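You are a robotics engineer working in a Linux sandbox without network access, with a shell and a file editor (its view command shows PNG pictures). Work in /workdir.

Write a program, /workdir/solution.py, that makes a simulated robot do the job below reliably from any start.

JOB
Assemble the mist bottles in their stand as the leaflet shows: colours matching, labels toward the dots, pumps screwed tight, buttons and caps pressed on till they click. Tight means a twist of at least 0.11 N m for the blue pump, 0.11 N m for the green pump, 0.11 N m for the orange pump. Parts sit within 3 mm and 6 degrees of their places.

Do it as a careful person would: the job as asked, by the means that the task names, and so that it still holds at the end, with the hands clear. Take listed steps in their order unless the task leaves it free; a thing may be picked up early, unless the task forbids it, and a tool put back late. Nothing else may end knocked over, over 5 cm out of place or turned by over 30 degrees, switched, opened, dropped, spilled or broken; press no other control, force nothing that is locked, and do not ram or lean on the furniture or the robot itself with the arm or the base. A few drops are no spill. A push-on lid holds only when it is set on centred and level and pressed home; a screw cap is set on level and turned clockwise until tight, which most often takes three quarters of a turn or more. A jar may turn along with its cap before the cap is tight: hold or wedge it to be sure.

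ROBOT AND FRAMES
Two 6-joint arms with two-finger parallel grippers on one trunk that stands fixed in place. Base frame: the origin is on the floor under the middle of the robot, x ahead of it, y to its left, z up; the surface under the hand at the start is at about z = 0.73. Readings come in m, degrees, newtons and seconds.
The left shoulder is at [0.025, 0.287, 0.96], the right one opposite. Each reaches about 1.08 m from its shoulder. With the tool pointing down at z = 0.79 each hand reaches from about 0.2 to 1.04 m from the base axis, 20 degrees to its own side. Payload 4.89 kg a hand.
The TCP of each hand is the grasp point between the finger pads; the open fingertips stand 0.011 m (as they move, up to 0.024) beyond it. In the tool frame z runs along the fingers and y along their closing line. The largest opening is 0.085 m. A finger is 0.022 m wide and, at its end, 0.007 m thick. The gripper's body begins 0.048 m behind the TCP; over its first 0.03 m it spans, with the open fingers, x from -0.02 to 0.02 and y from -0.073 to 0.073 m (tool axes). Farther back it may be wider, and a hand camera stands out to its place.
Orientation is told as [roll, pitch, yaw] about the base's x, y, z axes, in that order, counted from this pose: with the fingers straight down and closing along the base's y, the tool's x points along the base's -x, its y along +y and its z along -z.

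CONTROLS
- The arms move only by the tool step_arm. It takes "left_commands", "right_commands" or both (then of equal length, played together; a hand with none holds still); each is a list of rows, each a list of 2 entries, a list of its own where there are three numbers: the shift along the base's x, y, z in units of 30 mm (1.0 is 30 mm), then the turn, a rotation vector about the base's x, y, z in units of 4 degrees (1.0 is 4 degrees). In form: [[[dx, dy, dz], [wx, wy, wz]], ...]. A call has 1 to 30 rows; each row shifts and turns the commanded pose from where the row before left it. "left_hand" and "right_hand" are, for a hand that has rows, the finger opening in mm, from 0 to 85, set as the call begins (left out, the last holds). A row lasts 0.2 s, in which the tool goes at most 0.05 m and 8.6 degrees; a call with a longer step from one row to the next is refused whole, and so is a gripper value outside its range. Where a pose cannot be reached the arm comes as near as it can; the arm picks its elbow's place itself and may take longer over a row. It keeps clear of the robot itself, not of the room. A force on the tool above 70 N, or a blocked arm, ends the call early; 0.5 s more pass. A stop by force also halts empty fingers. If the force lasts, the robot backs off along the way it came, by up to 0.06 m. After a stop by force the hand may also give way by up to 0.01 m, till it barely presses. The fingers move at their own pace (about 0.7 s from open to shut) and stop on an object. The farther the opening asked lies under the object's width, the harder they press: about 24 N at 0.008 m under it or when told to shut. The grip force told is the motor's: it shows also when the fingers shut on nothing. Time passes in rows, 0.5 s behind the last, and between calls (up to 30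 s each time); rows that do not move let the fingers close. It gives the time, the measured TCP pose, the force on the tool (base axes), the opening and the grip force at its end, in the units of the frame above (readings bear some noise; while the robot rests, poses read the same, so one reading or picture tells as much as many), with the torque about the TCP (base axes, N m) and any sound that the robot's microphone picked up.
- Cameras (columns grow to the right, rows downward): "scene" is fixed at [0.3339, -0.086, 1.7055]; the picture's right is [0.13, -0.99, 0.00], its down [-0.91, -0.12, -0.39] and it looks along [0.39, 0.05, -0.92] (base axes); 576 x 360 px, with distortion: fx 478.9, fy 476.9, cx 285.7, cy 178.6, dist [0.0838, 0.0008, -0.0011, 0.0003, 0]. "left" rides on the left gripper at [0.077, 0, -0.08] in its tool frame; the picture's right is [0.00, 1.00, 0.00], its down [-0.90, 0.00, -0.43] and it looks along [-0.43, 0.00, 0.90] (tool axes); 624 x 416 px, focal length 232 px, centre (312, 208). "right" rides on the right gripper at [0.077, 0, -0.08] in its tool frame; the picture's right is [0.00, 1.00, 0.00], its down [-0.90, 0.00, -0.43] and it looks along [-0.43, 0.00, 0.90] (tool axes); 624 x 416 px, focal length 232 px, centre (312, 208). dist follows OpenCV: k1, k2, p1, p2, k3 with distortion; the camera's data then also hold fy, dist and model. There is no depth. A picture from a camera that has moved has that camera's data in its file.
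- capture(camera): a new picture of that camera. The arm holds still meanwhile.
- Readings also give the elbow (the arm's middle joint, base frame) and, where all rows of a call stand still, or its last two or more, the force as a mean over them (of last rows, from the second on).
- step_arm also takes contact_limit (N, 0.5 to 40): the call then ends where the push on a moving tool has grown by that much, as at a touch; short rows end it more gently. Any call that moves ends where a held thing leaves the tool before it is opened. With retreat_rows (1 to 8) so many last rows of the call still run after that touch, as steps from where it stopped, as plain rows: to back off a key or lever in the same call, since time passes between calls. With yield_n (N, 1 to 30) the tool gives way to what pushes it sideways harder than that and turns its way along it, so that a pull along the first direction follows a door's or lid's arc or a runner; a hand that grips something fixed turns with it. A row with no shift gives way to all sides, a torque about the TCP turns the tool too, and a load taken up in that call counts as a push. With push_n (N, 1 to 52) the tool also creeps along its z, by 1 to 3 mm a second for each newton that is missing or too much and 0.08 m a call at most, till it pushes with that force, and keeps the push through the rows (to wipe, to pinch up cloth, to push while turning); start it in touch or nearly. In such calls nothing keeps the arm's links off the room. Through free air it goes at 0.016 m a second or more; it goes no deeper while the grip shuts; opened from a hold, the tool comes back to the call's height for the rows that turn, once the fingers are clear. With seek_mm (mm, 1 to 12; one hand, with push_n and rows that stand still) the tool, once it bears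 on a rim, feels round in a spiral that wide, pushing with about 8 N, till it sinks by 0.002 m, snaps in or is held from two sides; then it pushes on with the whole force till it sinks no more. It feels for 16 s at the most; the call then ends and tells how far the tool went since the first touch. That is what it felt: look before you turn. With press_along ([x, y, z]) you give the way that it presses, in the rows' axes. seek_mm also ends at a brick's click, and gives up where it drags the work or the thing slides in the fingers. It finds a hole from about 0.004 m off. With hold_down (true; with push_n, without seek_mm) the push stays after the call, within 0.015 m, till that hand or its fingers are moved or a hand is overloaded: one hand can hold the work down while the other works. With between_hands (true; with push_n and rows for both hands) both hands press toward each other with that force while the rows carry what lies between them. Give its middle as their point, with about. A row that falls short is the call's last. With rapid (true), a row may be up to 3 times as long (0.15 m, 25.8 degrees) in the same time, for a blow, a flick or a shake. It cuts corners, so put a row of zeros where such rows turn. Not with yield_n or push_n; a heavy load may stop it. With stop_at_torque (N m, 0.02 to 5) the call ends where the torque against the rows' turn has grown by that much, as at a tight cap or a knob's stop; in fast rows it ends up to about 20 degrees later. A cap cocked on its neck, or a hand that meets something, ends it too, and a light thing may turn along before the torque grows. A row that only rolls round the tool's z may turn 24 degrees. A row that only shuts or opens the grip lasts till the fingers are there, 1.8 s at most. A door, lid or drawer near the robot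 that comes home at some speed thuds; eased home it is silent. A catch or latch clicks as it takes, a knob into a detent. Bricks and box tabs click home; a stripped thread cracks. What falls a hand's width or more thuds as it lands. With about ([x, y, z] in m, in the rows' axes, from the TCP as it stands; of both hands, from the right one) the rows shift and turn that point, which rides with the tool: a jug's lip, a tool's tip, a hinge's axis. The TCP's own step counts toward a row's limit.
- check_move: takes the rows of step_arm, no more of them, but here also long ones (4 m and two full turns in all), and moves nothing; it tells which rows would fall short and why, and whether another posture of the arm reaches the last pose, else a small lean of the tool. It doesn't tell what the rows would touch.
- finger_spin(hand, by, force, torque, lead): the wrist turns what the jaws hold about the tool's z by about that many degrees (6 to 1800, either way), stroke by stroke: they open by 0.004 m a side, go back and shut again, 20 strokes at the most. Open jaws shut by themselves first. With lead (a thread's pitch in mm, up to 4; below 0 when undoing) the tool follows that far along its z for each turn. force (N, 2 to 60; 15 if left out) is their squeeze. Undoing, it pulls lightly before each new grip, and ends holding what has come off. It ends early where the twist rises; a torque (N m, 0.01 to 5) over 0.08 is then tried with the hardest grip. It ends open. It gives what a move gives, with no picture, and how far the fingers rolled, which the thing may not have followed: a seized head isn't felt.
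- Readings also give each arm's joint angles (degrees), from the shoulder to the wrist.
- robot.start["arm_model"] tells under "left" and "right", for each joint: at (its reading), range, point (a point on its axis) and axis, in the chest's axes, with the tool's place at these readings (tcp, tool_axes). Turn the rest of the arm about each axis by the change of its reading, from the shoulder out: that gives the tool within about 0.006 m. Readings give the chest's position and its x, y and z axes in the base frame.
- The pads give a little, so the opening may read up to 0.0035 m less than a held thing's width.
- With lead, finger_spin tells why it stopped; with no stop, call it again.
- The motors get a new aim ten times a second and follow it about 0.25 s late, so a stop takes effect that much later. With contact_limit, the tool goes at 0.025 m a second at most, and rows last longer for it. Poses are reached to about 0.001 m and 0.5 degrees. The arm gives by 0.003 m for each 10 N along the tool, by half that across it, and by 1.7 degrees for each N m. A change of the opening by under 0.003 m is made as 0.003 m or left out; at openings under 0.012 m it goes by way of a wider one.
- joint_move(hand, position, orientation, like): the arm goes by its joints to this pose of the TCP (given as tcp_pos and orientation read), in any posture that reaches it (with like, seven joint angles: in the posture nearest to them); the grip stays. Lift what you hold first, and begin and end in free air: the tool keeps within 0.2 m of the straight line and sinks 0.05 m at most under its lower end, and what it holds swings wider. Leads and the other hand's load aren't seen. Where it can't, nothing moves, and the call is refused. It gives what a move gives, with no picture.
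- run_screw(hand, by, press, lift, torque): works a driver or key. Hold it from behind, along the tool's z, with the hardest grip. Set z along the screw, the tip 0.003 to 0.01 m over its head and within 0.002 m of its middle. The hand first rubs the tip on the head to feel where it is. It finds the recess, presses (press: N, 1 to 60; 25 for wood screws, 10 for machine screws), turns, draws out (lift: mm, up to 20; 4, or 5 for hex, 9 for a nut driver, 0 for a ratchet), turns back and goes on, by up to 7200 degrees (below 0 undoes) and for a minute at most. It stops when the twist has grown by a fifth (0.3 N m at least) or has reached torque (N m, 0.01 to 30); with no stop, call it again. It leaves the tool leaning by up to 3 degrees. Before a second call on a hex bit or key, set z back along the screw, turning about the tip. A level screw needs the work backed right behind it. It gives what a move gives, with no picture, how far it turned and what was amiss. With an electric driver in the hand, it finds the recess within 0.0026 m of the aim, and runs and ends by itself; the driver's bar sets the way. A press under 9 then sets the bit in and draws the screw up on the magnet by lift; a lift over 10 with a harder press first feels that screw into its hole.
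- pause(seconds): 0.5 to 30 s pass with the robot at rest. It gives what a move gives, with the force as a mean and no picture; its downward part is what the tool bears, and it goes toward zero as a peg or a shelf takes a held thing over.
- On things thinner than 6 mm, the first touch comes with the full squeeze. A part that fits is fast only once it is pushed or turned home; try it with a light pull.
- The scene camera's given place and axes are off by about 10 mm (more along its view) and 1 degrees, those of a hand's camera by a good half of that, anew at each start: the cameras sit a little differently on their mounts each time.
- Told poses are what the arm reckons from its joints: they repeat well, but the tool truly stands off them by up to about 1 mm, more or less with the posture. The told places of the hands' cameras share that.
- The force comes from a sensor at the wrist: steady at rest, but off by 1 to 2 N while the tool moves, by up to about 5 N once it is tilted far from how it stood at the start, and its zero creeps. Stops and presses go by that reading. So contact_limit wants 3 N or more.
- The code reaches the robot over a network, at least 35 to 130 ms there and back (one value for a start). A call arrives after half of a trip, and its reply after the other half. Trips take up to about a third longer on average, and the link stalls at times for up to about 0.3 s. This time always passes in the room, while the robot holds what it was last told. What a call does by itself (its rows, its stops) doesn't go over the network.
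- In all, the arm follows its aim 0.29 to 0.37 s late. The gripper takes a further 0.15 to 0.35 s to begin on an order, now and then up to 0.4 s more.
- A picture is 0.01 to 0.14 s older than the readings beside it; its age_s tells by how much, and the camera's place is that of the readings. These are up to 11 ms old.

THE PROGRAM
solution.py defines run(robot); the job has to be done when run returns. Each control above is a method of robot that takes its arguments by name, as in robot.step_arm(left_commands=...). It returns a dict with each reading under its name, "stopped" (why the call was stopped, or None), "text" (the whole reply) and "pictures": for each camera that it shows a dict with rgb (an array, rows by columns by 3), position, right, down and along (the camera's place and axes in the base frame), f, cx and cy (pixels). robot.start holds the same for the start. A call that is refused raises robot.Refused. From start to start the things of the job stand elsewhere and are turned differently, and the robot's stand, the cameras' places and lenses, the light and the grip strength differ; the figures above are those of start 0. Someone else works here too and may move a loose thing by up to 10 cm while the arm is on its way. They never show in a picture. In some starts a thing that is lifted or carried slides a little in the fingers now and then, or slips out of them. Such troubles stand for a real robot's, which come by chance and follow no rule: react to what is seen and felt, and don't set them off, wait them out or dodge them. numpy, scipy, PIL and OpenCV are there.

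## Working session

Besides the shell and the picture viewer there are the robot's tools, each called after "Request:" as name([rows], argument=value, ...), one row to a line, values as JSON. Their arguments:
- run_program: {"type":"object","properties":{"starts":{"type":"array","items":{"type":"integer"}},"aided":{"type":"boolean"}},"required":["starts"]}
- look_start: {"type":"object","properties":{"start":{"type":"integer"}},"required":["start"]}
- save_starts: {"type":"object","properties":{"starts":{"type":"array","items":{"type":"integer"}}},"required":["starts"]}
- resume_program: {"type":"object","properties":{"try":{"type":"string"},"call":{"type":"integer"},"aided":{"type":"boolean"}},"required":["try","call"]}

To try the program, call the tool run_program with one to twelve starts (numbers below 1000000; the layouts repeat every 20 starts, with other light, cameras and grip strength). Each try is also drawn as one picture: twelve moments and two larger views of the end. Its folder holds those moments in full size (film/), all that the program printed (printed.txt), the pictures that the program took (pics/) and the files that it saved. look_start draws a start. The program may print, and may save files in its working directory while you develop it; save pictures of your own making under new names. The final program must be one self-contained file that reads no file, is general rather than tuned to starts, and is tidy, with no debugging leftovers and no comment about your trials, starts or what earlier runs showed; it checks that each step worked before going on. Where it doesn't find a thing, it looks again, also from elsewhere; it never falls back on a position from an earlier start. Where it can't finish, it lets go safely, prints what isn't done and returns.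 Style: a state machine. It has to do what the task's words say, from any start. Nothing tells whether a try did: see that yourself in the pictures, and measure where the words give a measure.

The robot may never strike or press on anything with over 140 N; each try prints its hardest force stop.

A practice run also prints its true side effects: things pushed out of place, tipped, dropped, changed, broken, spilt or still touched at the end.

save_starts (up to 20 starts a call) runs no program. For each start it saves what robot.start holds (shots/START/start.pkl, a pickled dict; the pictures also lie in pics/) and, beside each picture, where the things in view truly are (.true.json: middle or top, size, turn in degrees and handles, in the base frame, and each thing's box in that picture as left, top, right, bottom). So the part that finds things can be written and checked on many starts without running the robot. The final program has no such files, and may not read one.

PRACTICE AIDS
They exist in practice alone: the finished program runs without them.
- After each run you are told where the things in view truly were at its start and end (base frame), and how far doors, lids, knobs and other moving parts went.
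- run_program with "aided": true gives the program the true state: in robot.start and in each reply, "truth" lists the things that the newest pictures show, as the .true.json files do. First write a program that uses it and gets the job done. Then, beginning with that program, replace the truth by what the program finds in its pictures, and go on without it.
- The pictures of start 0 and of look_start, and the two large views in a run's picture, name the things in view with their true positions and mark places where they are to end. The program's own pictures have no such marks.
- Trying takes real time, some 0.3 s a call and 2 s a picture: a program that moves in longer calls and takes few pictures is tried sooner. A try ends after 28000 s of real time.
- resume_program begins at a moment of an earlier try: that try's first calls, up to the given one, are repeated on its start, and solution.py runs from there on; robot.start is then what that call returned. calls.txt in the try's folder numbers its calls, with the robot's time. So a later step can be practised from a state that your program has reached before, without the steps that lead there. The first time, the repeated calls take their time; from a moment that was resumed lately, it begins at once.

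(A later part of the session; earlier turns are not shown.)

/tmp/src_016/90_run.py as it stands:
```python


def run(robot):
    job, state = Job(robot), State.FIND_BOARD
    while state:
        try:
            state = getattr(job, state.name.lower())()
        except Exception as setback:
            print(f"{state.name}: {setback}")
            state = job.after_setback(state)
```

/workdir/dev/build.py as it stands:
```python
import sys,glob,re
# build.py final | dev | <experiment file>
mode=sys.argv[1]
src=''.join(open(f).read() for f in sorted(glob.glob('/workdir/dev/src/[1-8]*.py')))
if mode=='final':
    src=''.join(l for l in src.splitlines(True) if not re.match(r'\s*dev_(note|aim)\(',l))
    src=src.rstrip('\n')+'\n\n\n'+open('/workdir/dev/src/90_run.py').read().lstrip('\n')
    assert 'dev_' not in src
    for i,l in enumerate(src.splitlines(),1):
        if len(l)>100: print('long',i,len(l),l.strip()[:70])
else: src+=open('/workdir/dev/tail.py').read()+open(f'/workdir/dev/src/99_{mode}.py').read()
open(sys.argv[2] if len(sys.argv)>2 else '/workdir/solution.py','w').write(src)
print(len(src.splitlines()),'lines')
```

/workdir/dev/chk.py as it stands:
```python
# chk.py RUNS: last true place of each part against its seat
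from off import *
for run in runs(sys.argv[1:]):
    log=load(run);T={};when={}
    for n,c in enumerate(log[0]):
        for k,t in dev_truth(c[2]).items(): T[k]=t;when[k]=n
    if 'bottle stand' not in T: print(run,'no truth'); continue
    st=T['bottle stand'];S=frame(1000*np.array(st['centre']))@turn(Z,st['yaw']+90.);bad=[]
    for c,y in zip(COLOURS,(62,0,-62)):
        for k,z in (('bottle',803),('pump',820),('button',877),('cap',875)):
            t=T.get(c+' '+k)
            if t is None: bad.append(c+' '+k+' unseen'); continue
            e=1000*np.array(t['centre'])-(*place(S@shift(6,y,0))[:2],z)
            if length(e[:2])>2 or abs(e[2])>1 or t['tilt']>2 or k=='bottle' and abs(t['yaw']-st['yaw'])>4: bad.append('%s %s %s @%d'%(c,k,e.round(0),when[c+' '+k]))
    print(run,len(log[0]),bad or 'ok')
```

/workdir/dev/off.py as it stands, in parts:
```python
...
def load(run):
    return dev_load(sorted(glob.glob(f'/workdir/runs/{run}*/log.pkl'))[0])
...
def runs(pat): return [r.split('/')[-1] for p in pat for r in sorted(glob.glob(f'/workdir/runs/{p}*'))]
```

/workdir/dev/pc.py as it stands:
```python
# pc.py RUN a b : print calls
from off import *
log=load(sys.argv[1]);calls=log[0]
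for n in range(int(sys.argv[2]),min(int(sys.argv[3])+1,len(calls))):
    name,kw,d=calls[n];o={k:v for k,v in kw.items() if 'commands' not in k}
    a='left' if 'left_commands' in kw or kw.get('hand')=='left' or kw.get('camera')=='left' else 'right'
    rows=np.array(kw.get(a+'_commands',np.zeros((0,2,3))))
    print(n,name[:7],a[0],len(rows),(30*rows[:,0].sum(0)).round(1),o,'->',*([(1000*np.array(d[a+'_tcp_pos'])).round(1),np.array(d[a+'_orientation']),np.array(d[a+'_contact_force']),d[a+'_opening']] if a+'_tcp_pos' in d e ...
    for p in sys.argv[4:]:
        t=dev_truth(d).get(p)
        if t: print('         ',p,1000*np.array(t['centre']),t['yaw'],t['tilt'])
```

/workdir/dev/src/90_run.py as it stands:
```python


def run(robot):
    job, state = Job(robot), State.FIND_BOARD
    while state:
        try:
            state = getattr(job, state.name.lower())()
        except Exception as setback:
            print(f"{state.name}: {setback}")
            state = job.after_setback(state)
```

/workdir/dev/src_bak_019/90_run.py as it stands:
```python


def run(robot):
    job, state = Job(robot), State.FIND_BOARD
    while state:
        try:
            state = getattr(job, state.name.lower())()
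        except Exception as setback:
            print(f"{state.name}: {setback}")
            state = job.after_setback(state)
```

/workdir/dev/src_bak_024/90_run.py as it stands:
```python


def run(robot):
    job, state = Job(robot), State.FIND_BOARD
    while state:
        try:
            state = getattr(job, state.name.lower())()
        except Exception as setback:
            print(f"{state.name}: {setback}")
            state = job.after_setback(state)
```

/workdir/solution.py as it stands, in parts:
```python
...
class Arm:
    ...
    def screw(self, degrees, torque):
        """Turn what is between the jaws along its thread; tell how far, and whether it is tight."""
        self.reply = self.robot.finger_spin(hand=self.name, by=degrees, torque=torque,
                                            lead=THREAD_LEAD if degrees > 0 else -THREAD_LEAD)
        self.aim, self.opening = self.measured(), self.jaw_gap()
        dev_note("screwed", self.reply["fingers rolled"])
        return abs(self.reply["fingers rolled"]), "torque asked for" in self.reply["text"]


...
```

Request:
run_program(starts=[63,59,71,72,73,74,75,76,77,78,79,80], aided=true)

```text
start 63: the program ran to its end; ended at 1014 s after 419 calls; force stops 0; side effects: none; picture: runs/034_start63/film.png
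truly, at the start (base frame, m): blue mist bottle middle [0.664, 0.358, 0.795], turned -133.0 degrees; green mist bottle middle [0.737, 0.123, 0.795], turned 38.0 degrees; orange mist bottle middle [0.738, 0.314, 0.795], turned 137.0 degrees; blue pump middle [0.75, -0.23, 0.807], turned -90.0 degrees; blue spray button middle [0.816, -0.231, 0.749], turned 46.0 degrees; blue dust cap middle [0.599, -0.255, 0.753], turned 161.0 degrees; green pump middle [0.75, -0.12, 0.807], turned -90.0 degrees; green spray button middle [0.492, -0.085, 0.737], turned -43.0 degrees; green dust cap middle [0.487, -0.138, 0.744], turned -168.0 degrees; orange pump middle [0.75, -0.175, 0.807], turned -90.0 degrees; orange spray button middle [0.536, 0.212, 0.749], turned -70.0 degrees; orange dust cap middle [0.513, -0.175, 0.753], turned 120.0 degrees; bottle stand middle [0.619, 0.05, 0.76], turned -90.0 degrees; mist bottle board middle [0.665, 0.05, 0.78], turned -90.0 degrees
truly, at the end (base frame, m): blue mist bottle middle [0.626, 0.112, 0.803], turned -91.0 degrees; green mist bottle middle [0.626, 0.05, 0.803], turned -91.0 degrees; orange mist bottle middle [0.626, -0.012, 0.803], turned -91.0 degrees; blue pump middle [0.626, 0.112, 0.82], turned -84.0 degrees; blue dust cap middle [0.626, 0.112, 0.875], turned -63.0 degrees; green pump middle [0.626, 0.05, 0.82], turned -119.0 degrees; green spray button middle [0.626, 0.05, 0.877], turned -20.0 degrees; green dust cap middle [0.626, 0.05, 0.875], turned 121.0 degrees; orange pump middle [0.626, -0.012, 0.82], turned -130.0 degrees; orange spray button middle [0.626, -0.012, 0.877], turned -84.0 degrees; orange dust cap middle [0.626, -0.012, 0.875], turned -7.0 degrees
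The blue bottle has slid in the fingers.
The green cap has slid in the fingers.
All three bottles are assembled.
t=1014 real=1278 cpu=82 calls=419

start 59: the program ran to its end; ended at 1045 s after 441 calls; force stops 0; side effects: none; picture: runs/034_start59/film.png
truly, at the start (base frame, m): blue mist bottle middle [0.618, 0.508, 0.747], turned 59.0 degrees; green mist bottle middle [0.777, 0.122, 0.795], turned 151.0 degrees; orange mist bottle middle [0.569, 0.237, 0.795], turned 167.0 degrees; blue pump middle [0.75, -0.18, 0.807], turned -90.0 degrees; blue spray button middle [0.509, -0.094, 0.749], turned -122.0 degrees; blue dust cap middle [0.512, 0.123, 0.753], turned 158.0 degrees; green pump middle [0.75, -0.07, 0.807], turned -90.0 degrees; green spray button middle [0.518, 0.016, 0.749], turned -123.0 degrees; green dust cap middle [0.602, -0.025, 0.753], turned -48.0 degrees; orange pump middle [0.75, -0.125, 0.807], turned -90.0 degrees; orange spray button middle [0.629, -0.248, 0.737], turned -2.0 degrees; orange dust cap middle [0.811, -0.173, 0.753], turned -180.0 degrees; bottle stand middle [0.619, 0.1, 0.76], turned -90.0 degrees; mist bottle board middle [0.665, 0.1, 0.78], turned -90.0 degrees; mist bottle leaflet middle [0.933, 0.1, 0.863], turned -90.0 degrees
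truly, at the end (base frame, m): blue mist bottle middle [0.626, 0.163, 0.803], turned -91.0 degrees; green mist bottle middle [0.626, 0.1, 0.803], turned -90.0 degrees; orange mist bottle middle [0.626, 0.039, 0.803], turned -91.0 degrees; blue pump middle [0.626, 0.163, 0.82], turned -79.0 degrees; blue dust cap middle [0.626, 0.163, 0.875], turned 15.0 degrees; green pump middle [0.626, 0.1, 0.82], turned -122.0 degrees; green spray button middle [0.626, 0.1, 0.877], turned -117.0 degrees; green dust cap middle [0.626, 0.1, 0.875], turned -151.0 degrees; orange pump middle [0.626, 0.039, 0.82], turned -121.0 degrees; orange spray button middle [0.626, 0.039, 0.877], turned -39.0 degrees; orange dust cap middle [0.626, 0.039, 0.875], turned -159.0 degrees
All three bottles are assembled.
t=1045 real=1338 cpu=86 calls=441

start 71: the program ran to its end; ended at 1021 s after 412 calls; force stops 0; side effects: none; picture: runs/034_start71/film.png
truly, at the start (base frame, m): blue mist bottle middle [0.694, 0.303, 0.795], turned -102.0 degrees; green mist bottle middle [0.746, 0.015, 0.795], turned -86.0 degrees; orange mist bottle middle [0.465, 0.069, 0.795], turned -155.0 degrees; blue pump middle [0.7, -0.28, 0.807], turned -90.0 degrees; blue spray button middle [0.631, -0.249, 0.749], turned -106.0 degrees; blue dust cap middle [0.521, -0.224, 0.753], turned 13.0 degrees; green pump middle [0.7, -0.17, 0.807], turned -90.0 degrees; green spray button middle [0.554, -0.302, 0.749], turned 178.0 degrees; green dust cap middle [0.796, -0.298, 0.741], turned -4.0 degrees; orange pump middle [0.7, -0.225, 0.807], turned -90.0 degrees; orange dust cap middle [0.486, -0.044, 0.753], turned 30.0 degrees; bottle stand middle [0.569, 0.0, 0.76], turned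 -90.0 degrees; mist bottle board middle [0.615, 0.0, 0.78], turned -90.0 degrees; mist bottle leaflet middle [0.883, 0.0, 0.863], turned -90.0 degrees
truly, at the end (base frame, m): blue mist bottle middle [0.576, 0.062, 0.803], turned -90.0 degrees; green mist bottle middle [0.575, 0.0, 0.803], turned -91.0 degrees; orange mist bottle middle [0.575, -0.062, 0.803], turned -91.0 degrees; blue pump middle [0.576, 0.062, 0.82], turned -74.0 degrees; blue spray button middle [0.576, 0.062, 0.877], turned -95.0 degrees; blue dust cap middle [0.576, 0.062, 0.875], turned 4.0 degrees; green pump middle [0.575, 0.0, 0.82], turned -120.0 degrees; green spray button middle [0.575, 0.0, 0.877], turned -171.0 degrees; green dust cap middle [0.575, 0.0, 0.875], turned -156.0 degrees; orange pump middle [0.575, -0.062, 0.82], turned -122.0 degrees; orange spray button middle [0.575, -0.062, 0.877], turned -155.0 degrees; orange dust cap middle [0.575, -0.062, 0.875], turned 175.0 degrees
truly, parts that move: light switch rocker turns from -7 (shut) to 7 (open) degrees: 7 at the start, 7 to 7 on the way, 7 at the end
All three bottles are assembled.
t=1021 real=1284 cpu=84 calls=412

start 72: the program ran to its end; ended at 937 s after 371 calls; force stops 0; side effects: none; picture: runs/034_start72/film.png
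truly, at the start (base frame, m): blue mist bottle middle [0.495, 0.197, 0.795], turned -84.0 degrees; green mist bottle middle [0.717, -0.061, 0.795], turned -120.0 degrees; orange mist bottle middle [0.475, -0.025, 0.795], turned 114.0 degrees; blue pump middle [0.7, -0.33, 0.807], turned -90.0 degrees; blue spray button middle [0.746, -0.292, 0.749], turned 41.0 degrees; blue dust cap middle [0.538, -0.299, 0.753], turned 114.0 degrees; green pump middle [0.7, -0.22, 0.807], turned -90.0 degrees; green spray button middle [0.482, -0.148, 0.749], turned 59.0 degrees; green dust cap middle [0.482, -0.286, 0.753], turned 65.0 degrees; orange pump middle [0.7, -0.275, 0.807], turned -90.0 degrees; orange spray button middle [0.507, 0.036, 0.749], turned 125.0 degrees; orange dust cap middle [0.506, -0.362, 0.753], turned 50.0 degrees; bottle stand middle [0.569, -0.05, 0.76], turned -90.0 degrees; mist bottle board middle [0.615, -0.05, 0.78], turned -90.0 degrees
truly, at the end (base frame, m): blue mist bottle middle [0.576, 0.011, 0.803], turned -92.0 degrees; green mist bottle middle [0.576, -0.051, 0.803], turned -91.0 degrees; orange mist bottle middle [0.576, -0.113, 0.803], turned -90.0 degrees; blue pump middle [0.576, 0.011, 0.82], turned -69.0 degrees; blue spray button middle [0.576, 0.011, 0.877], turned 52.0 degrees; blue dust cap middle [0.576, 0.011, 0.875], turned -61.0 degrees; green pump middle [0.576, -0.051, 0.82], turned -130.0 degrees; green spray button middle [0.576, -0.051, 0.877], turned 63.0 degrees; green dust cap middle [0.576, -0.051, 0.875], turned 171.0 degrees; orange pump middle [0.576, -0.113, 0.82], turned -118.0 degrees; orange spray button middle [0.576, -0.113, 0.877], turned 148.0 degrees; orange dust cap middle [0.576, -0.113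, 0.875], turned 9.0 degrees
truly, parts that move: light switch rocker turns from -7 (shut) to 7 (open) degrees: 7 at the start, 7 to 7 on the way, 7 at the end
All three bottles are assembled.
t=937 real=1226 cpu=70 calls=371

start 73: the program ran to its end; ended at 1165 s after 489 calls; force stops 0; side effects: none; picture: runs/034_start73/film.png
truly, at the start (base frame, m): blue mist bottle middle [0.459, 0.181, 0.795], turned 21.0 degrees; green mist bottle middle [0.724, 0.081, 0.795], turned 157.0 degrees; orange mist bottle middle [0.696, 0.181, 0.795], turned 110.0 degrees; blue pump middle [0.7, -0.38, 0.807], turned -90.0 degrees; blue spray button middle [0.487, -0.392, 0.749], turned -117.0 degrees; blue dust cap middle [0.555, -0.348, 0.753], turned 0.0 degrees; green pump middle [0.7, -0.27, 0.807], turned -90.0 degrees; green spray button middle [0.542, -0.386, 0.749], turned 127.0 degrees; green dust cap middle [0.485, -0.084, 0.753], turned 165.0 degrees; orange pump middle [0.7, -0.325, 0.807], turned -90.0 degrees; orange spray button middle [0.567, 0.024, 0.749], turned -41.0 degrees; orange dust cap middle [0.746, -0.351, 0.753], turned 127.0 degrees; bottle stand middle [0.569, -0.1, 0.76], turned -90.0 degrees; mist bottle board middle [0.615, -0.1, 0.78], turned -90.0 degrees; mist bottle leaflet middle [0.883, -0.1, 0.863], turned -90.0 degrees
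truly, at the end (base frame, m): blue mist bottle middle [0.575, -0.039, 0.803], turned -89.0 degrees; green mist bottle middle [0.575, -0.101, 0.803], turned -89.0 degrees; orange mist bottle middle [0.575, -0.163, 0.803], turned -88.0 degrees; blue pump middle [0.575, -0.039, 0.82], turned -68.0 degrees; blue dust cap middle [0.575, -0.039, 0.875], turned -21.0 degrees; green pump middle [0.575, -0.101, 0.82], turned -118.0 degrees; green dust cap middle [0.575, -0.101, 0.875], turned 83.0 degrees; orange pump middle [0.575, -0.163, 0.82], turned -18.0 degrees; orange dust cap middle [0.575, -0.163, 0.875], turned -43.0 degrees
The blue bottle is not where it was seen.
The orange button may have moved.
The green cap is not where it was seen.
All three bottles are assembled.
t=1165 real=1536 cpu=113 calls=489

start 74: the program ran to its end; ended at 1126 s after 477 calls; force stops 0; side effects: none; picture: runs/034_start74/film.png
truly, at the start (base frame, m): blue mist bottle middle [0.568, 0.294, 0.795], turned -18.0 degrees; green mist bottle middle [0.668, 0.159, 0.795], turned 21.0 degrees; orange mist bottle middle [0.568, 0.139, 0.795], turned 53.0 degrees; blue pump middle [0.7, -0.28, 0.807], turned -90.0 degrees; blue spray button middle [0.491, 0.1, 0.749], turned -109.0 degrees; blue dust cap middle [0.5, -0.098, 0.753], turned -142.0 degrees; green pump middle [0.7, -0.17, 0.807], turned -90.0 degrees; green spray button middle [0.569, -0.127, 0.749], turned -144.0 degrees; green dust cap middle [0.659, -0.254, 0.753], turned -11.0 degrees; orange pump middle [0.7, -0.225, 0.807], turned -90.0 degrees; orange spray button middle [0.473, -0.171, 0.749], turned 87.0 degrees; orange dust cap middle [0.597, -0.372, 0.741], turned -75.0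 degrees; bottle stand middle [0.569, 0.0, 0.76], turned -90.0 degrees; mist bottle board middle [0.615, 0.0, 0.78], turned -90.0 degrees; mist bottle leaflet middle [0.883, 0.0, 0.863], turned -90.0 degrees
truly, at the end (base frame, m): blue mist bottle middle [0.576, 0.063, 0.803], turned -89.0 degrees; green mist bottle middle [0.575, 0.001, 0.803], turned -92.0 degrees; orange mist bottle middle [0.576, -0.061, 0.803], turned -89.0 degrees; blue pump middle [0.576, 0.063, 0.82], turned -71.0 degrees; blue spray button middle [0.576, 0.063, 0.877], turned -107.0 degrees; blue dust cap middle [0.576, 0.063, 0.875], turned 179.0 degrees; green pump middle [0.575, 0.001, 0.82], turned -129.0 degrees; green spray button middle [0.575, 0.001, 0.877], turned -156.0 degrees; green dust cap middle [0.575, 0.001, 0.875], turned -54.0 degrees; orange pump middle [0.576, -0.061, 0.82], turned -117.0 degrees; orange spray button middle [0.576, -0.061, 0.877], turned 85.0 degrees; orange dust cap middle [0.576, -0.061, 0.875], turned 121.0 degrees
truly, parts that move: light switch rocker turns from -7 (shut) to 7 (open) degrees: 7 at the start, 7 to 7 on the way, 7 at the end
The orange bottle has slid in the fingers.
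[267] FIT: the right arm was stopped: stopped in row 8 (right hand): the held thing left the tool; the commanded pose is now the measured one
The green button has slipped out of the fingers.
The green button is not where it was seen.
All three bottles are assembled.
t=1126 real=1412 cpu=90 calls=477

start 75: the program ran to its end; ended at 990 s after 390 calls; force stops 0; side effects: none; picture: runs/034_start75/film.png
truly, at the start (base frame, m): blue mist bottle middle [0.648, 0.216, 0.795], turned -84.0 degrees; green mist bottle middle [0.837, 0.115, 0.795], turned 55.0 degrees; orange mist bottle middle [0.728, 0.203, 0.795], turned 111.0 degrees; blue pump middle [0.8, -0.33, 0.807], turned -90.0 degrees; blue spray button middle [0.567, -0.098, 0.749], turned 161.0 degrees; blue dust cap middle [0.629, -0.176, 0.753], turned 177.0 degrees; green pump middle [0.8, -0.22, 0.807], turned -90.0 degrees; green spray button middle [0.667, -0.21, 0.749], turned 85.0 degrees; green dust cap middle [0.41, -0.058, 0.741], turned 169.0 degrees; orange pump middle [0.8, -0.275, 0.807], turned -90.0 degrees; orange spray button middle [0.658, -0.242, 0.749], turned 100.0 degrees; orange dust cap middle [0.657, -0.28, 0.753], turned -122.0 degrees; bottle stand middle [0.669, -0.05, 0.76], turned -90.0 degrees; mist bottle board middle [0.715, -0.05, 0.78], turned -90.0 degrees
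truly, at the end (base frame, m): blue mist bottle middle [0.676, 0.012, 0.803], turned -90.0 degrees; green mist bottle middle [0.676, -0.051, 0.803], turned -90.0 degrees; orange mist bottle middle [0.676, -0.113, 0.803], turned -90.0 degrees; blue pump middle [0.676, 0.012, 0.82], turned -76.0 degrees; blue spray button middle [0.676, 0.012, 0.877], turned 154.0 degrees; blue dust cap middle [0.676, 0.012, 0.875], turned -57.0 degrees; green pump middle [0.676, -0.051, 0.82], turned -118.0 degrees; green dust cap middle [0.676, -0.051, 0.875], turned 164.0 degrees; orange pump middle [0.676, -0.113, 0.82], turned -27.0 degrees; orange spray button middle [0.676, -0.113, 0.877], turned 30.0 degrees; orange dust cap middle [0.676, -0.113, 0.875], turned -54.0 degrees
truly, parts that move: light switch rocker turns from -7 (shut) to 7 (open) degrees: 7 at the start, 7 to 7 on the way, 7 at the end
All three bottles are assembled.
t=990 real=1270 cpu=76 calls=390

start 76: the program ran to its end; ended at 1147 s after 480 calls; force stops 0; side effects: none; picture: runs/034_start76/film.png
truly, at the start (base frame, m): blue mist bottle middle [0.605, 0.215, 0.795], turned -126.0 degrees; green mist bottle middle [0.706, -0.038, 0.795], turned 72.0 degrees; orange mist bottle middle [0.767, 0.263, 0.795], turned 158.0 degrees; blue pump middle [0.75, -0.33, 0.807], turned -90.0 degrees; blue spray button middle [0.813, -0.408, 0.739], turned 72.0 degrees; blue dust cap middle [0.547, -0.252, 0.753], turned -176.0 degrees; green pump middle [0.75, -0.22, 0.807], turned -90.0 degrees; green spray button middle [0.506, -0.135, 0.749], turned -58.0 degrees; green dust cap middle [0.527, -0.19, 0.753], turned 177.0 degrees; orange pump middle [0.75, -0.275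, 0.807], turned -90.0 degrees; orange spray button middle [0.508, -0.221, 0.749], turned -175.0 degrees; orange dust cap middle [0.791, -0.315, 0.753], turned -44.0 degrees; bottle stand middle [0.619, -0.05, 0.76], turned -90.0 degrees; mist bottle board middle [0.665, -0.05, 0.78], turned -90.0 degrees; mist bottle leaflet middle [0.933, -0.05, 0.863], turned -90.0 degrees
truly, at the end (base frame, m): blue mist bottle middle [0.626, 0.012, 0.803], turned -89.0 degrees; green mist bottle middle [0.627, -0.05, 0.803], turned -89.0 degrees; orange mist bottle middle [0.626, -0.113, 0.803], turned -92.0 degrees; blue pump middle [0.626, 0.012, 0.82], turned -66.0 degrees; blue dust cap middle [0.626, 0.012, 0.875], turned 174.0 degrees; green pump middle [0.627, -0.05, 0.82], turned -129.0 degrees; green spray button middle [0.627, -0.05, 0.877], turned -62.0 degrees; green dust cap middle [0.627, -0.05, 0.875], turned 180.0 degrees; orange pump middle [0.626, -0.113, 0.82], turned -121.0 degrees; orange spray button middle [0.626, -0.113, 0.877], turned 106.0 degrees; orange dust cap middle [0.626, -0.113, 0.875], turned 163.0 degrees
The orange cap may have moved.
[434] SET_DOWN: the right arm was stopped: stopped in row 17 (right hand): the held thing left the tool; the commanded pose is now the measured one
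The orange cap has slipped out of the fingers.
All three bottles are assembled.
t=1147 real=1417 cpu=103 calls=480

start 77: the program ran to its end; ended at 929 s after 392 calls; force stops 0; side effects: none; picture: runs/034_start77/film.png
truly, at the start (base frame, m): blue mist bottle middle [0.709, 0.273, 0.795], turned 67.0 degrees; green mist bottle middle [0.681, 0.179, 0.795], turned 147.0 degrees; orange mist bottle middle [0.456, 0.234, 0.795], turned -35.0 degrees; blue pump middle [0.7, -0.28, 0.807], turned -90.0 degrees; blue spray button middle [0.518, -0.245, 0.749], turned 91.0 degrees; blue dust cap middle [0.461, 0.144, 0.753], turned 137.0 degrees; green pump middle [0.7, -0.17, 0.807], turned -90.0 degrees; green spray button middle [0.52, -0.339, 0.737], turned 33.0 degrees; green dust cap middle [0.5, -0.171, 0.753], turned 157.0 degrees; orange pump middle [0.7, -0.225, 0.807], turned -90.0 degrees; orange dust cap middle [0.472, -0.29, 0.753], turned 140.0 degrees; bottle stand middle [0.569, 0.0, 0.76], turned -90.0 degrees; mist bottle board middle [0.615, 0.0, 0.78], turned -90.0 degrees
truly, at the end (base frame, m): blue mist bottle middle [0.575, 0.061, 0.803], turned -91.0 degrees; green mist bottle middle [0.575, 0.0, 0.803], turned -89.0 degrees; orange mist bottle middle [0.575, -0.062, 0.803], turned -90.0 degrees; blue pump middle [0.575, 0.061, 0.82], turned -71.0 degrees; blue spray button middle [0.575, 0.061, 0.877], turned 95.0 degrees; blue dust cap middle [0.575, 0.061, 0.875], turned 34.0 degrees; green pump middle [0.575, 0.0, 0.82], turned -130.0 degrees; green spray button middle [0.575, 0.0, 0.877], turned 135.0 degrees; green dust cap middle [0.575, 0.0, 0.875], turned -156.0 degrees; orange pump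 middle [0.575, -0.062, 0.82], turned -118.0 degrees; orange spray button middle [0.575, -0.062, 0.877], turned -68.0 degrees; orange dust cap middle [0.575, -0.062, 0.875], turned 155.0 degrees
truly, parts that move: light switch rocker turns from -7 (shut) to 7 (open) degrees: 7 at the start, 7 to 7 on the way, 7 at the end
All three bottles are assembled.
t=929 real=1237 cpu=77 calls=392

start 78: the program ran to its end; ended at 1057 s after 442 calls; force stops 0; side effects: none; picture: runs/034_start78/film.png
truly, at the start (base frame, m): blue mist bottle middle [0.574, 0.278, 0.795], turned 9.0 degrees; green mist bottle middle [0.683, 0.014, 0.795], turned -2.0 degrees; orange mist bottle middle [0.478, 0.261, 0.795], turned 9.0 degrees; blue pump middle [0.7, -0.28, 0.807], turned -90.0 degrees; blue spray button middle [0.477, -0.074, 0.749], turned -122.0 degrees; blue dust cap middle [0.756, -0.225, 0.753], turned 140.0 degrees; green pump middle [0.7, -0.17, 0.807], turned -90.0 degrees; green spray button middle [0.544, -0.2, 0.749], turned -125.0 degrees; green dust cap middle [0.66, -0.313, 0.753], turned 149.0 degrees; orange pump middle [0.7, -0.225, 0.807], turned -90.0 degrees; orange spray button middle [0.49, -0.35, 0.737], turned -177.0 degrees; orange dust cap middle [0.555, -0.317, 0.753], turned 174.0 degrees; bottle stand middle [0.569, 0.0, 0.76], turned -90.0 degrees; mist bottle board middle [0.615, 0.0, 0.78], turned -90.0 degrees; mist bottle leaflet middle [0.883, 0.0, 0.863], turned -90.0 degrees
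truly, at the end (base frame, m): blue mist bottle middle [0.576, 0.062, 0.803], turned -88.0 degrees; green mist bottle middle [0.576, 0.0, 0.803], turned -90.0 degrees; orange mist bottle middle [0.576, -0.063, 0.803], turned -91.0 degrees; blue pump middle [0.576, 0.062, 0.82], turned -90.0 degrees; blue spray button middle [0.576, 0.062, 0.877], turned -132.0 degrees; blue dust cap middle [0.576, 0.062, 0.875], turned -146.0 degrees; green pump middle [0.576, 0.0, 0.82], turned -122.0 degrees; green spray button middle [0.576, 0.0, 0.877], turned -103.0 degrees; green dust cap middle [0.576, 0.0, 0.875], turned -120.0 degrees; orange pump middle [0.576, -0.063, 0.82], turned -123.0 degrees; orange spray button middle [0.576, -0.063, 0.877], turned -39.0 degrees; orange dust cap middle [0.576, -0.063, 0.875], turned 157.0 degrees
truly, parts that move: light switch rocker turns from -7 (shut) to 7 (open) degrees: 7 at the start, 7 to 7 on the way, 7 at the end
[222] PICK: the green button is not in the hand
[238] SET_DOWN: the right arm was stopped: stopped in row 24 (right hand): the held thing left the tool; the commanded pose is now the measured one
The orange button has slipped out of the fingers.
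All three bottles are assembled.
t=1057 real=1380 cpu=85 calls=442

start 79: the program ran to its end; ended at 1213 s after 512 calls; force stops 0; side effects: none; picture: runs/034_start79/film.png
truly, at the start (base frame, m): blue mist bottle middle [0.618, 0.508, 0.747], turned 59.0 degrees; green mist bottle middle [0.777, 0.122, 0.795], turned 151.0 degrees; orange mist bottle middle [0.569, 0.237, 0.795], turned 167.0 degrees; blue pump middle [0.75, -0.18, 0.807], turned -90.0 degrees; blue spray button middle [0.509, -0.094, 0.749], turned -122.0 degrees; blue dust cap middle [0.512, 0.123, 0.753], turned 158.0 degrees; green pump middle [0.75, -0.07, 0.807], turned -90.0 degrees; green spray button middle [0.518, 0.016, 0.749], turned -123.0 degrees; green dust cap middle [0.602, -0.025, 0.753], turned -48.0 degrees; orange pump middle [0.75, -0.125, 0.807], turned -90.0 degrees; orange spray button middle [0.629, -0.248, 0.737], turned -2.0 degrees; bottle stand middle [0.619, 0.1, 0.76], turned -90.0 degrees; mist bottle board middle [0.665, 0.1, 0.78], turned -90.0 degrees
truly, at the end (base frame, m): blue mist bottle middle [0.626, 0.162, 0.803], turned -91.0 degrees; green mist bottle middle [0.626, 0.101, 0.803], turned -90.0 degrees; orange mist bottle middle [0.626, 0.039, 0.803], turned -90.0 degrees; blue pump middle [0.626, 0.162, 0.82], turned -88.0 degrees; blue dust cap middle [0.626, 0.162, 0.875], turned 8.0 degrees; green pump middle [0.626, 0.101, 0.82], turned -124.0 degrees; green spray button middle [0.626, 0.101, 0.877], turned -131.0 degrees; green dust cap middle [0.626, 0.101, 0.875], turned 68.0 degrees; orange pump middle [0.626, 0.039, 0.82], turned 61.0 degrees; orange spray button middle [0.626, 0.039, 0.877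], turned 120.0 degrees; orange dust cap middle [0.626, 0.039, 0.875], turned 128.0 degrees
[156] FIT: the right arm was stopped: stopped in row 7 (right hand): the held thing left the tool; the commanded pose is now the measured one
The orange pump has slipped out of the fingers.
The orange pump is not where it was seen.
[390] PICK: the left arm was stopped: stopped in row 1 (left hand): the held thing left the tool; the commanded pose is now the measured one
The green cap has slipped out of the fingers.
[427] FIT: the right arm was stopped: stopped in row 8 (right hand): the held thing left the tool; the commanded pose is now the measured one
The orange cap has slipped out of the fingers.
All three bottles are assembled.
t=1213 real=1456 cpu=109 calls=512

start 80: the program ran to its end; ended at 969 s after 424 calls; force stops 0; side effects: none; picture: runs/034_start80/film.png
truly, at the start (base frame, m): blue mist bottle middle [0.744, 0.267, 0.795], turned 159.0 degrees; green mist bottle middle [0.85, 0.142, 0.795], turned -95.0 degrees; orange mist bottle middle [0.826, 0.228, 0.795], turned -68.0 degrees; blue pump middle [0.8, -0.28, 0.807], turned -90.0 degrees; blue spray button middle [0.595, -0.036, 0.749], turned 77.0 degrees; blue dust cap middle [0.56, -0.362, 0.741], turned -92.0 degrees; green pump middle [0.8, -0.17, 0.807], turned -90.0 degrees; green spray button middle [0.873, -0.325, 0.749], turned -97.0 degrees; green dust cap middle [0.585, -0.255, 0.753], turned 89.0 degrees; orange pump middle [0.8, -0.225, 0.807], turned -90.0 degrees; orange spray button middle [0.635, -0.288, 0.749], turned -135.0 degrees; orange dust cap middle [0.728, -0.289, 0.753], turned 173.0 degrees; bottle stand middle [0.669, 0.0, 0.76], turned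 -90.0 degrees; mist bottle board middle [0.715, 0.0, 0.78], turned -90.0 degrees
truly, at the end (base frame, m): blue mist bottle middle [0.676, 0.062, 0.803], turned -90.0 degrees; green mist bottle middle [0.676, 0.0, 0.803], turned -91.0 degrees; orange mist bottle middle [0.676, -0.062, 0.803], turned -92.0 degrees; blue pump middle [0.676, 0.062, 0.82], turned -89.0 degrees; blue spray button middle [0.676, 0.062, 0.877], turned 40.0 degrees; blue dust cap middle [0.676, 0.062, 0.875], turned -177.0 degrees; green pump middle [0.676, 0.0, 0.82], turned -125.0 degrees; green dust cap middle [0.676, 0.0, 0.875], turned -144.0 degrees; orange pump middle [0.676, -0.062, 0.82], turned -133.0 degrees; orange spray button middle [0.676, -0.062, 0.877], turned -127.0 degrees; orange dust cap middle [0.676, -0.062, 0.875], turned 140.0 degrees
The green cap may have moved.
The green cap is not where it was seen.
[296] SET_DOWN: the right arm was stopped: stopped in row 13 (right hand): the held thing left the tool; the commanded pose is now the measured one
The orange cap has slipped out of the fingers.
All three bottles are assembled.
t=969 real=1306 cpu=79 calls=424
```

```bash
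cd /workdir/dev; python chk.py 034; for f in ../runs/034*/notes.txt; do echo $f $(awk '/^\[/ && $5=="PICK"{print $6"_"$7}' $f | sort | uniq -c | awk '$1>2'); done
```

```text
034_start59 442 ok
034_start63 420 ok
034_start71 413 ok
034_start72 372 ok
034_start73 490 ok
034_start74 478 ok
034_start75 391 ok
034_start76 481 ok
034_start77 393 ok
034_start78 443 ok
034_start79 513 ok
034_start80 425 ok
../runs/034_start59/notes.txt 3 green_cap
../runs/034_start63/notes.txt 3 green_cap 3 orange_cap
../runs/034_start71/notes.txt 3 blue_cap 3 green_cap
../runs/034_start72/notes.txt
../runs/034_start73/notes.txt 3 blue_cap 4 green_cap 3 orange_button
../runs/034_start74/notes.txt 3 blue_cap 5 green_button
../runs/034_start75/notes.txt 3 blue_cap
../runs/034_start76/notes.txt 3 blue_button 3 green_cap 5 orange_cap
../runs/034_start77/notes.txt 3 green_cap
../runs/034_start78/notes.txt 3 blue_cap 3 green_cap
../runs/034_start79/notes.txt 3 green_cap 4 orange_cap 3 orange_pump
../runs/034_start80/notes.txt 3 blue_cap 3 green_cap 3 orange_cap
```

```bash
cd /workdir/dev; awk -F'[][]' '$2>=210 && $2<=240' ../runs/034_start78/notes.txt | cut -c1-140; python pc.py 034_start78 217 224 "green button" | cut -c1-200; echo; awk '/^\[/{p=($6=="green" && $7=="cap")} p' ../runs/034_start73/notes.txt | grep -v "PLAN\| load \|LOOK" | cut -c1-120;  awk '/^\[/{p=($6=="green" && $7=="button")} p' ../runs/034_start74/notes.txt | grep -v "PLAN\| load \|LOOK" | cut -c1-120
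```

```text
    [210] TRUE aim error [ 1. -1.] z err -0.1 tilt 0 yaw -131.0 -90.0 stand err [-0.05 -1.61  0.1 ]
    [211] call step_arm snap stopped in row 11 (right hand): the force on the tool changed by as much as was asked; the commanded pose now l
    [211] lowered 2.86 [ 0.2  0.3 -0.1] True
[213] t=640 real=957 cpu=52 CHOOSE blue button right
[213] t=640 real=957 cpu=52 LOOK green button right
    [215] look [ 544.27 -201.1   749.15] 0.0 0.84 1.0
[215] t=643 real=960 cpu=53 LOOK green button right
    [217] look [ 544.15 -201.41  749.21] 0.0 0.89 2.0
[217] t=648 real=965 cpu=54 PLAN green button right
[217] t=648 real=965 cpu=54 PICK green button right
    [219] before [ 0.03 -0.09  0.  ] 0.0 0.81
    [222] SETBACK the green button is not in the hand
[222] t=658 real=972 cpu=54 RECOVER green button right
[225] t=661 real=974 cpu=54 CHOOSE green button right
[225] t=661 real=974 cpu=54 LOOK orange button right
    [227] look [ 490.08 -350.97  736.94] 90.0 0.87 1.0
[227] t=665 real=977 cpu=55 LOOK orange button right
    [229] look [ 489.9  -351.34  737.23] 90.0 0.87 2.0
[229] t=670 real=981 cpu=56 PLAN orange button right
[229] t=670 real=982 cpu=56 PICK orange button right
    [231] before [-0.58 -0.32  0.  ] 0.09 0.8
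[236] t=682 real=991 cpu=56 SET_DOWN orange button right
    [237] load 0.8 0.8 1.41
    [238] call step_arm None stopped in row 24 (right hand): the held thing left the tool; the commanded pose is now the measured one
    [238] SETBACK the right arm was stopped: stopped in row 24 (right hand): the held thing left the tool; the commanded pose is now the mea
[238] t=688 real=998 cpu=57 RECOVER orange button right
[239] t=689 real=998 cpu=57 CHOOSE orange button right
[239] t=689 real=998 cpu=57 SURVEY orange button right
217 capture r 0 [0. 0. 0.] {'camera': 'right'} ->  
          green button [ 544. -200.  749.] -125.0 0
218 step_ar r 14 [-52.1 -31.5  23.3] {} -> [ 545.6 -200.3  813.9] [ 0.   0.1 10.1] [ 1.  -0.1  0. ] 0.024  
          green button [ 544. -200.  749.] -125.0 0
219 capture r 0 [0. 0. 0.] {'camera': 'right'} ->  
          green button [ 544. -200.  749.] -125.0 0
220 step_ar r 1 [ -0.8  -0.3 -11.6] {} -> [ 545.2 -200.2  801.6] [ 0.   0.1 10.2] [ 0.5 -0.7  0.4] 0.024  
          green button [ 614. -178.  749.] -118.0 0
221 step_ar r 9 [  0.   0. -33.] {'contact_limit': 5.0} -> [ 544.8 -200.5  768.4] [ 0.   0.1 10.2] [ 0.1 -0.3  0. ] 0.024  
          green button [ 634. -172.  749.] -118.0 0
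222 step_ar r 1 [0. 0. 0.] {'right_hand': 6.0} -> [ 544.7 -200.5  768.4] [ 0.   0.  10.2] [ 0.3 -0.3 -0.2] 0.006  
          green button [ 634. -172.  749.] -118.0 0
223 step_ar r 1 [0. 0. 0.] {} -> [ 544.7 -200.5  768.4] [ 0.   0.  10.2] [ 0.2 -0.1  0. ] 0.006  
          green button [ 634. -172.  749.] -118.0 0
224 step_ar r 1 [0. 0. 0.] {'right_hand': 24.0} -> [ 544.7 -200.5  768.4] [ 0.   0.  10.2] [ 0.1 -0.3  0. ] 0.024  
          green button [ 634. -172.  749.] -118.0 0

    [300] look [485.04 -87.93 752.31] 90.0 0.8 1.0
    [302] look [483.79 -87.58 752.62] 90.0 0.8 0.0
    [304] look [484.64 -87.83 752.6 ] 90.0 0.78 0.14
    [307] look [483.96 -87.66 752.5 ] 90.0 0.8 -0.07
[307] t=843 real=1222 cpu=90 PICK green cap right
    [310] before [-0.22  0.28  0.  ] 1.42 0.7
[315] t=856 real=1234 cpu=90 SET_DOWN green cap right
    [321] set down 5.52
    [326] look [497.42  79.86 756.2 ] 180.0 0.81 1.0
    [328] look [496.59  80.12 756.28] 180.0 0.79 2.0
[328] t=884 real=1263 cpu=93 PICK green cap left
    [331] before [-0.92 -0.05  0.  ] 0.0 0.66
[336] t=897 real=1275 cpu=93 SET_DOWN green cap left
    [342] set down 0.0
[346] t=911 real=1293 cpu=94 CHOOSE green cap left
[346] t=911 real=1293 cpu=94 SURVEY green cap left
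[348] t=913 real=1296 cpu=95 CHOOSE green cap left
    [449] look [501.86 134.97 752.4 ] 90.0 0.73 1.0
    [451] look [501.78 134.91 752.81] 90.0 0.77 2.0
[451] t=1101 real=1482 cpu=109 PICK green cap left
    [453] before [0.03 0.97 0.  ] 0.16 0.82
[458] t=1113 real=1489 cpu=110 SET_DOWN green cap left
    [464] set down 0.0
    [468] look [554.55 100.47 755.24] 0.0 0.8 0.64
    [470] look [554.26 100.84 755.6 ] 0.0 0.85 1.51
[470] t=1132 real=1507 cpu=113 PICK green cap left
    [472] before [-0.4   0.24  0.  ] 0.0 0.7
[477] t=1143 real=1514 cpu=113 FIT green cap left
    [479] stand [ 0.39  0.53 -0.14] 0.83
    [480] TRUE aim error [1. 1.] z err 0.92 tilt 0 yaw 86.0 -90.0 stand err [0.02 0.09 0.08]
    [482] lowered 0.0 [-1.9 -0.4  4.7] False
    [483] call step_arm snap None
[486] t=1159 real=1531 cpu=113 CHOOSE green cap left
[486] t=1159 real=1531 cpu=113 INSPECT green cap left
    [488] stand [-0.21 -1.02 -0.72] 0.83
    [488] inspect blue cap [ 0.9   0.36 -0.52] 0.81
    [488] inspect green cap [ 1.35  0.11 -0.57] 0.69
    [488] inspect orange cap [ 0.36  0.08 -0.13] 0.7
[488] t=1162 real=1534 cpu=113 CHOOSE green cap left
[488] t=1162 real=1534 cpu=113 FINISH green cap left
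    [237] look [ 570.11 -126.49  748.89] 0.0 0.89 1.0
    [239] look [ 569.76 -126.92  749.66] 0.0 0.92 2.0
[239] t=693 real=987 cpu=59 PICK green button right
    [242] before [-0.09  0.11  0.  ] 0.0 0.85
[247] t=710 real=1001 cpu=59 SET_DOWN green button right
    [253] set down 3.7
    [257] look [ 576.93 -179.48  748.41] 0.0 0.84 1.0
    [259] look [ 575.92 -179.37  749.37] 0.0 0.89 2.0
[259] t=729 real=1024 cpu=61 PICK green button right
    [261] before [0.13 0.09 0.  ] 0.0 0.8
[266] t=741 real=1033 cpu=61 FIT green button right
    [267] call step_arm thud stopped in row 8 (right hand): the held thing left the tool; the commanded pose is now the 
    [267] SETBACK the right arm was stopped: stopped in row 8 (right hand): the held thing left the tool; the commanded 
[267] t=743 real=1035 cpu=61 RECOVER green button right
    [270] look [574.9    1.02 884.48] 0.15 0.17 1.0
[272] t=749 real=1042 cpu=62 CHOOSE green button right
[272] t=749 real=1042 cpu=62 SURVEY green button right
[274] t=752 real=1045 cpu=63 CHOOSE green button right
    [276] look [ 581.01 -144.81  748.85] 90.0 0.89 0.21
    [278] look [ 580.61 -145.36  749.21] 90.0 0.9 1.37
[278] t=761 real=1054 cpu=65 PICK green button right
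    [282] before [-0.26  0.37  0.  ] 0.8 0.81
[287] t=779 real=1067 cpu=65 SET_DOWN green button right
    [293] set down 2.32
    [297] look [ 516.05 -197.58  748.83] 90.0 0.81 1.0
    [299] look [ 516.46 -198.16  748.99] 90.0 0.86 2.0
[299] t=799 real=1092 cpu=68 PICK green button right
    [302] before [-0.74  0.36  0.  ] 0.4 0.84
[307] t=817 real=1103 cpu=68 SET_DOWN green button right
    [314] set down 1.56
    [318] look [ 572.98 -283.51  748.8 ] 0.0 0.85 1.0
    [320] look [ 573.07 -283.43  749.06] 0.0 0.9 2.0
[320] t=843 real=1130 cpu=71 PICK green button right
    [322] before [0.22 0.48 0.  ] 0.0 0.76
[327] t=853 real=1138 cpu=71 FIT green button right
    [329] stand [-0.02  0.33 -0.21] 0.86
    [330] TRUE aim error [0. 0.] z err -0.03 tilt 0 yaw -155.0 -90.0 stand err [0.32 0.25 0.03]
    [332] call step_arm snap stopped in row 2 (right hand): the force on the tool changed by as much as was asked; the c
    [332] lowered 2.77 [ 0.   0.3 -0.2] True
[334] t=865 real=1151 cpu=71 CHOOSE green button right
[334] t=865 real=1151 cpu=71 INSPECT green button right
    [336] stand [ 0.19 -0.13  0.08] 0.85
    [336] inspect blue button [ 0.38 -0.51  0.41] 0.71
    [336] inspect green button [0.41 0.08 0.6 ] 0.6
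    [336] inspect orange button [ 0.51 -0.53  0.54] 0.71
[336] t=868 real=1154 cpu=71 CHOOSE green button right
```

```bash
cd /workdir/dev; python - <<'E'
from off import *
import re,collections
texts=collections.Counter();rolled=[];heard=collections.Counter()
for run in runs(['033','034']):
    calls=load(run)[0]
    for n,(name,kw,d) in enumerate(calls):
        if d.get('heard'): heard[str(d['heard'])]+=1
        if name=='finger_spin':
            rolled.append(d['fingers rolled']); last=d
            texts[re.sub(r'-?\d+\.?\d*','#',d['text'].split('\n')[0])[:260]]+=1
print(last['text'][:1500]); print(texts.most_common(5)); print(np.percentile(rolled,[0,5,50,95,100]),len(rolled)); print(heard)
E
python build.py final; python lint.py ../solution.py; grep -n "#" ../solution.py | grep -v "# ----" | cut -c1-130
```

```text
time: 566.2
left_tcp_pos: [0.6753, 0.0626, 0.8693]
left_orientation: [-0.3, -0.9, -15.4]
left_contact_force: [0.2, 0.2, -0.1]
left_mean force: [0.14, 0.26, -0.09]
left_torque: [-0.05, 0.03, 0.01]
left_opening: 0.0381
left_grasp_force: 0.0
left_joint angles: [19.2, 36.6, 0.0, 82.7, 120.2, 89.7, 3.7]
left_elbow: [0.297, 0.33, 1.3009]
right_tcp_pos: [0.6222, -0.0311, 0.8002]
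right_orientation: [0.1, -56.6, -0.3]
right_contact_force: [-1.8, -3.3, 31.5]
right_mean force: [-1.77, -3.42, 31.27]
right_still pressing with: 32
right_torque: [-0.25, -0.53, 0.05]
right_opening: 0.0208
right_grasp_force: 1.1
right_joint angles: [32.6, 51.0, 0.0, 110.9, 213.8, 116.8, 19.6]
right_elbow: [0.335, -0.236, 1.227]
chest position: [-0.0004, 0.0, 0.9601]
chest axes: [[1.0, 0.0, 0.0007], [0.0, 1.0, 0.0], [-0.0007, 0.0, 1.0]]
fingers rolled: 718.0
strokes: 7
stopped: the twist at the wrist rose to the torque asked for
[('time: #', 72)]
[705.   709.   718.5  727.45 734.  ] 72
Counter({'snap': 143, 'thud': 3})
2032 lines
unused top []
tool_pose shadows {'pitch', 'yaw', 'roll'}
measured shadows {'pitch', 'yaw', 'roll'}
move UNDEFINED {'settle', 'opening', 'step'}
rest_tool shadows {'pitch'}
endings shadows {'pitch'}
bracing_tools shadows {'pitch', 'yaw'}
calibrate shadows {'pitch', 'yaw', 'roll'}
attrs never read set()
142:# The board's frame lies in the middle of its top.
153:# The stand's frame lies in the middle of its top, with the dots toward -x.
161:LABEL_SPAN = (-8.6, 29.5)     # along a bottle
222:        self.pose = None          # None while it is held or its place is unknown
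225:        self.laid = False         # set down by the robot on a flat spot
226:        self.mounted = False      # on its column of the stand
227:        self.turned = 0.0         # how far the fingers have screwed it on
320:CROSS_REACH = 260.0           # of the wrist into the other arm's half
321:TRUNK = 160.0                 # how far the wrist keeps from its axis
326:GIVE = 0.47                   # for each newton of a push
356:        self.offset = np.zeros(3)     # makes the places of its camera agree with the other arm's
357:        self.bias = np.zeros(3)       # of the told TCP against the one that the pictures imply
360:        self.mount = np.eye(4)        # the true camera in the frame of the told one
362:        self.load = None              # the part in the hand
363:        self.hold = None              # its pose in the tool frame
364:        self.way_out = None           # where to back off to while the hand is among things
365:        self.clicked = False          # whether the part in the hand has been heard to click
366:        self.sunk = 0.0               # how far a push has left the commanded pose under the tool
367:        self.jolts = 0                # stops by force
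519:# Twists (shift, turn) along which a fit may move a pose, each as long as the doubt about it.
528:# points: model points; pulls: pixels across the edge for each mm that a point moves;
529:# offsets: pixels from the point to the edge that was found; weights: how clear that edge is
868:BORNE_OUT, WELL_BORNE_OUT = 0.35, 0.5       # shares of a part's outline
1113:APPROACH = 45.0     # straight way of the fingers to a grasp and back
1114:HOVER = 12.0        # room under a part that waits over its place
1115:PLAY = 10.0         # by which the jaws open wider than a part
1116:TIGHT_PLAY = 6.0    # the same where there is little room
1119:# Heights and setbacks toward the robot at which a route may cross over.
1126:# hold: the part's pose in the tool frame; width: between the pads; opening: of the jaws on their
1127:# way in; draw: straight way back with the part; direct: whether it goes to its seat, or is first
1128:# set down for a better grasp
1170:            # The way may begin and end closer to things, as long as it leads away from them.
1297:        # Flat ends need not be taken over their middle.
1324:        # A pump can be seated at a slant of the tool, if it is sure to have lain level.
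1327:        # A button is too short for a full quarter turn near the floor, but it rights itself.
1408:# Yaw, pitch and roll of the tool, and how far to the side of the picture the stand is.
1428:        self.arm = self.arms[0]       # the one at work
1429:        self.views = []               # the pictures since a part was last moved
1430:        self.close_views = []         # those of them that were taken for the part at hand
1432:        self.aside = False            # whether it is only to be moved out of the way
1434:        self.origin = None            # its pose when it was taken
1435:        self.doubted = ORIGIN         # where a part last got a second look before its grasp
1438:        self.stumbles = 0             # setbacks since the part was taken
1439:        self.stuck = 0                # recoveries in a row that have failed
1581:            # A button or a cap may have tilted as well, and has to go on level.
1690:                part.pose = world.seat(part)      # to be looked for there, too
1843:        # A bottle that stops well inside its pocket stands on the bottom, and has only slid.
1883:            # It may have gone on askew. Undoing it also lifts the bottle a little.
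1978:            # It may be wedged, and would then lift its bottle out of the stand.
```

```bash
cd /workdir; ls; wc -l solution.py; cd dev; python build.py final /tmp/final_check.py; diff /tmp/final_check.py /workdir/solution.py && echo same
```

```text
dev
pics
runs
shots
solution.py
start0
2032 solution.py
2032 lines
same
```

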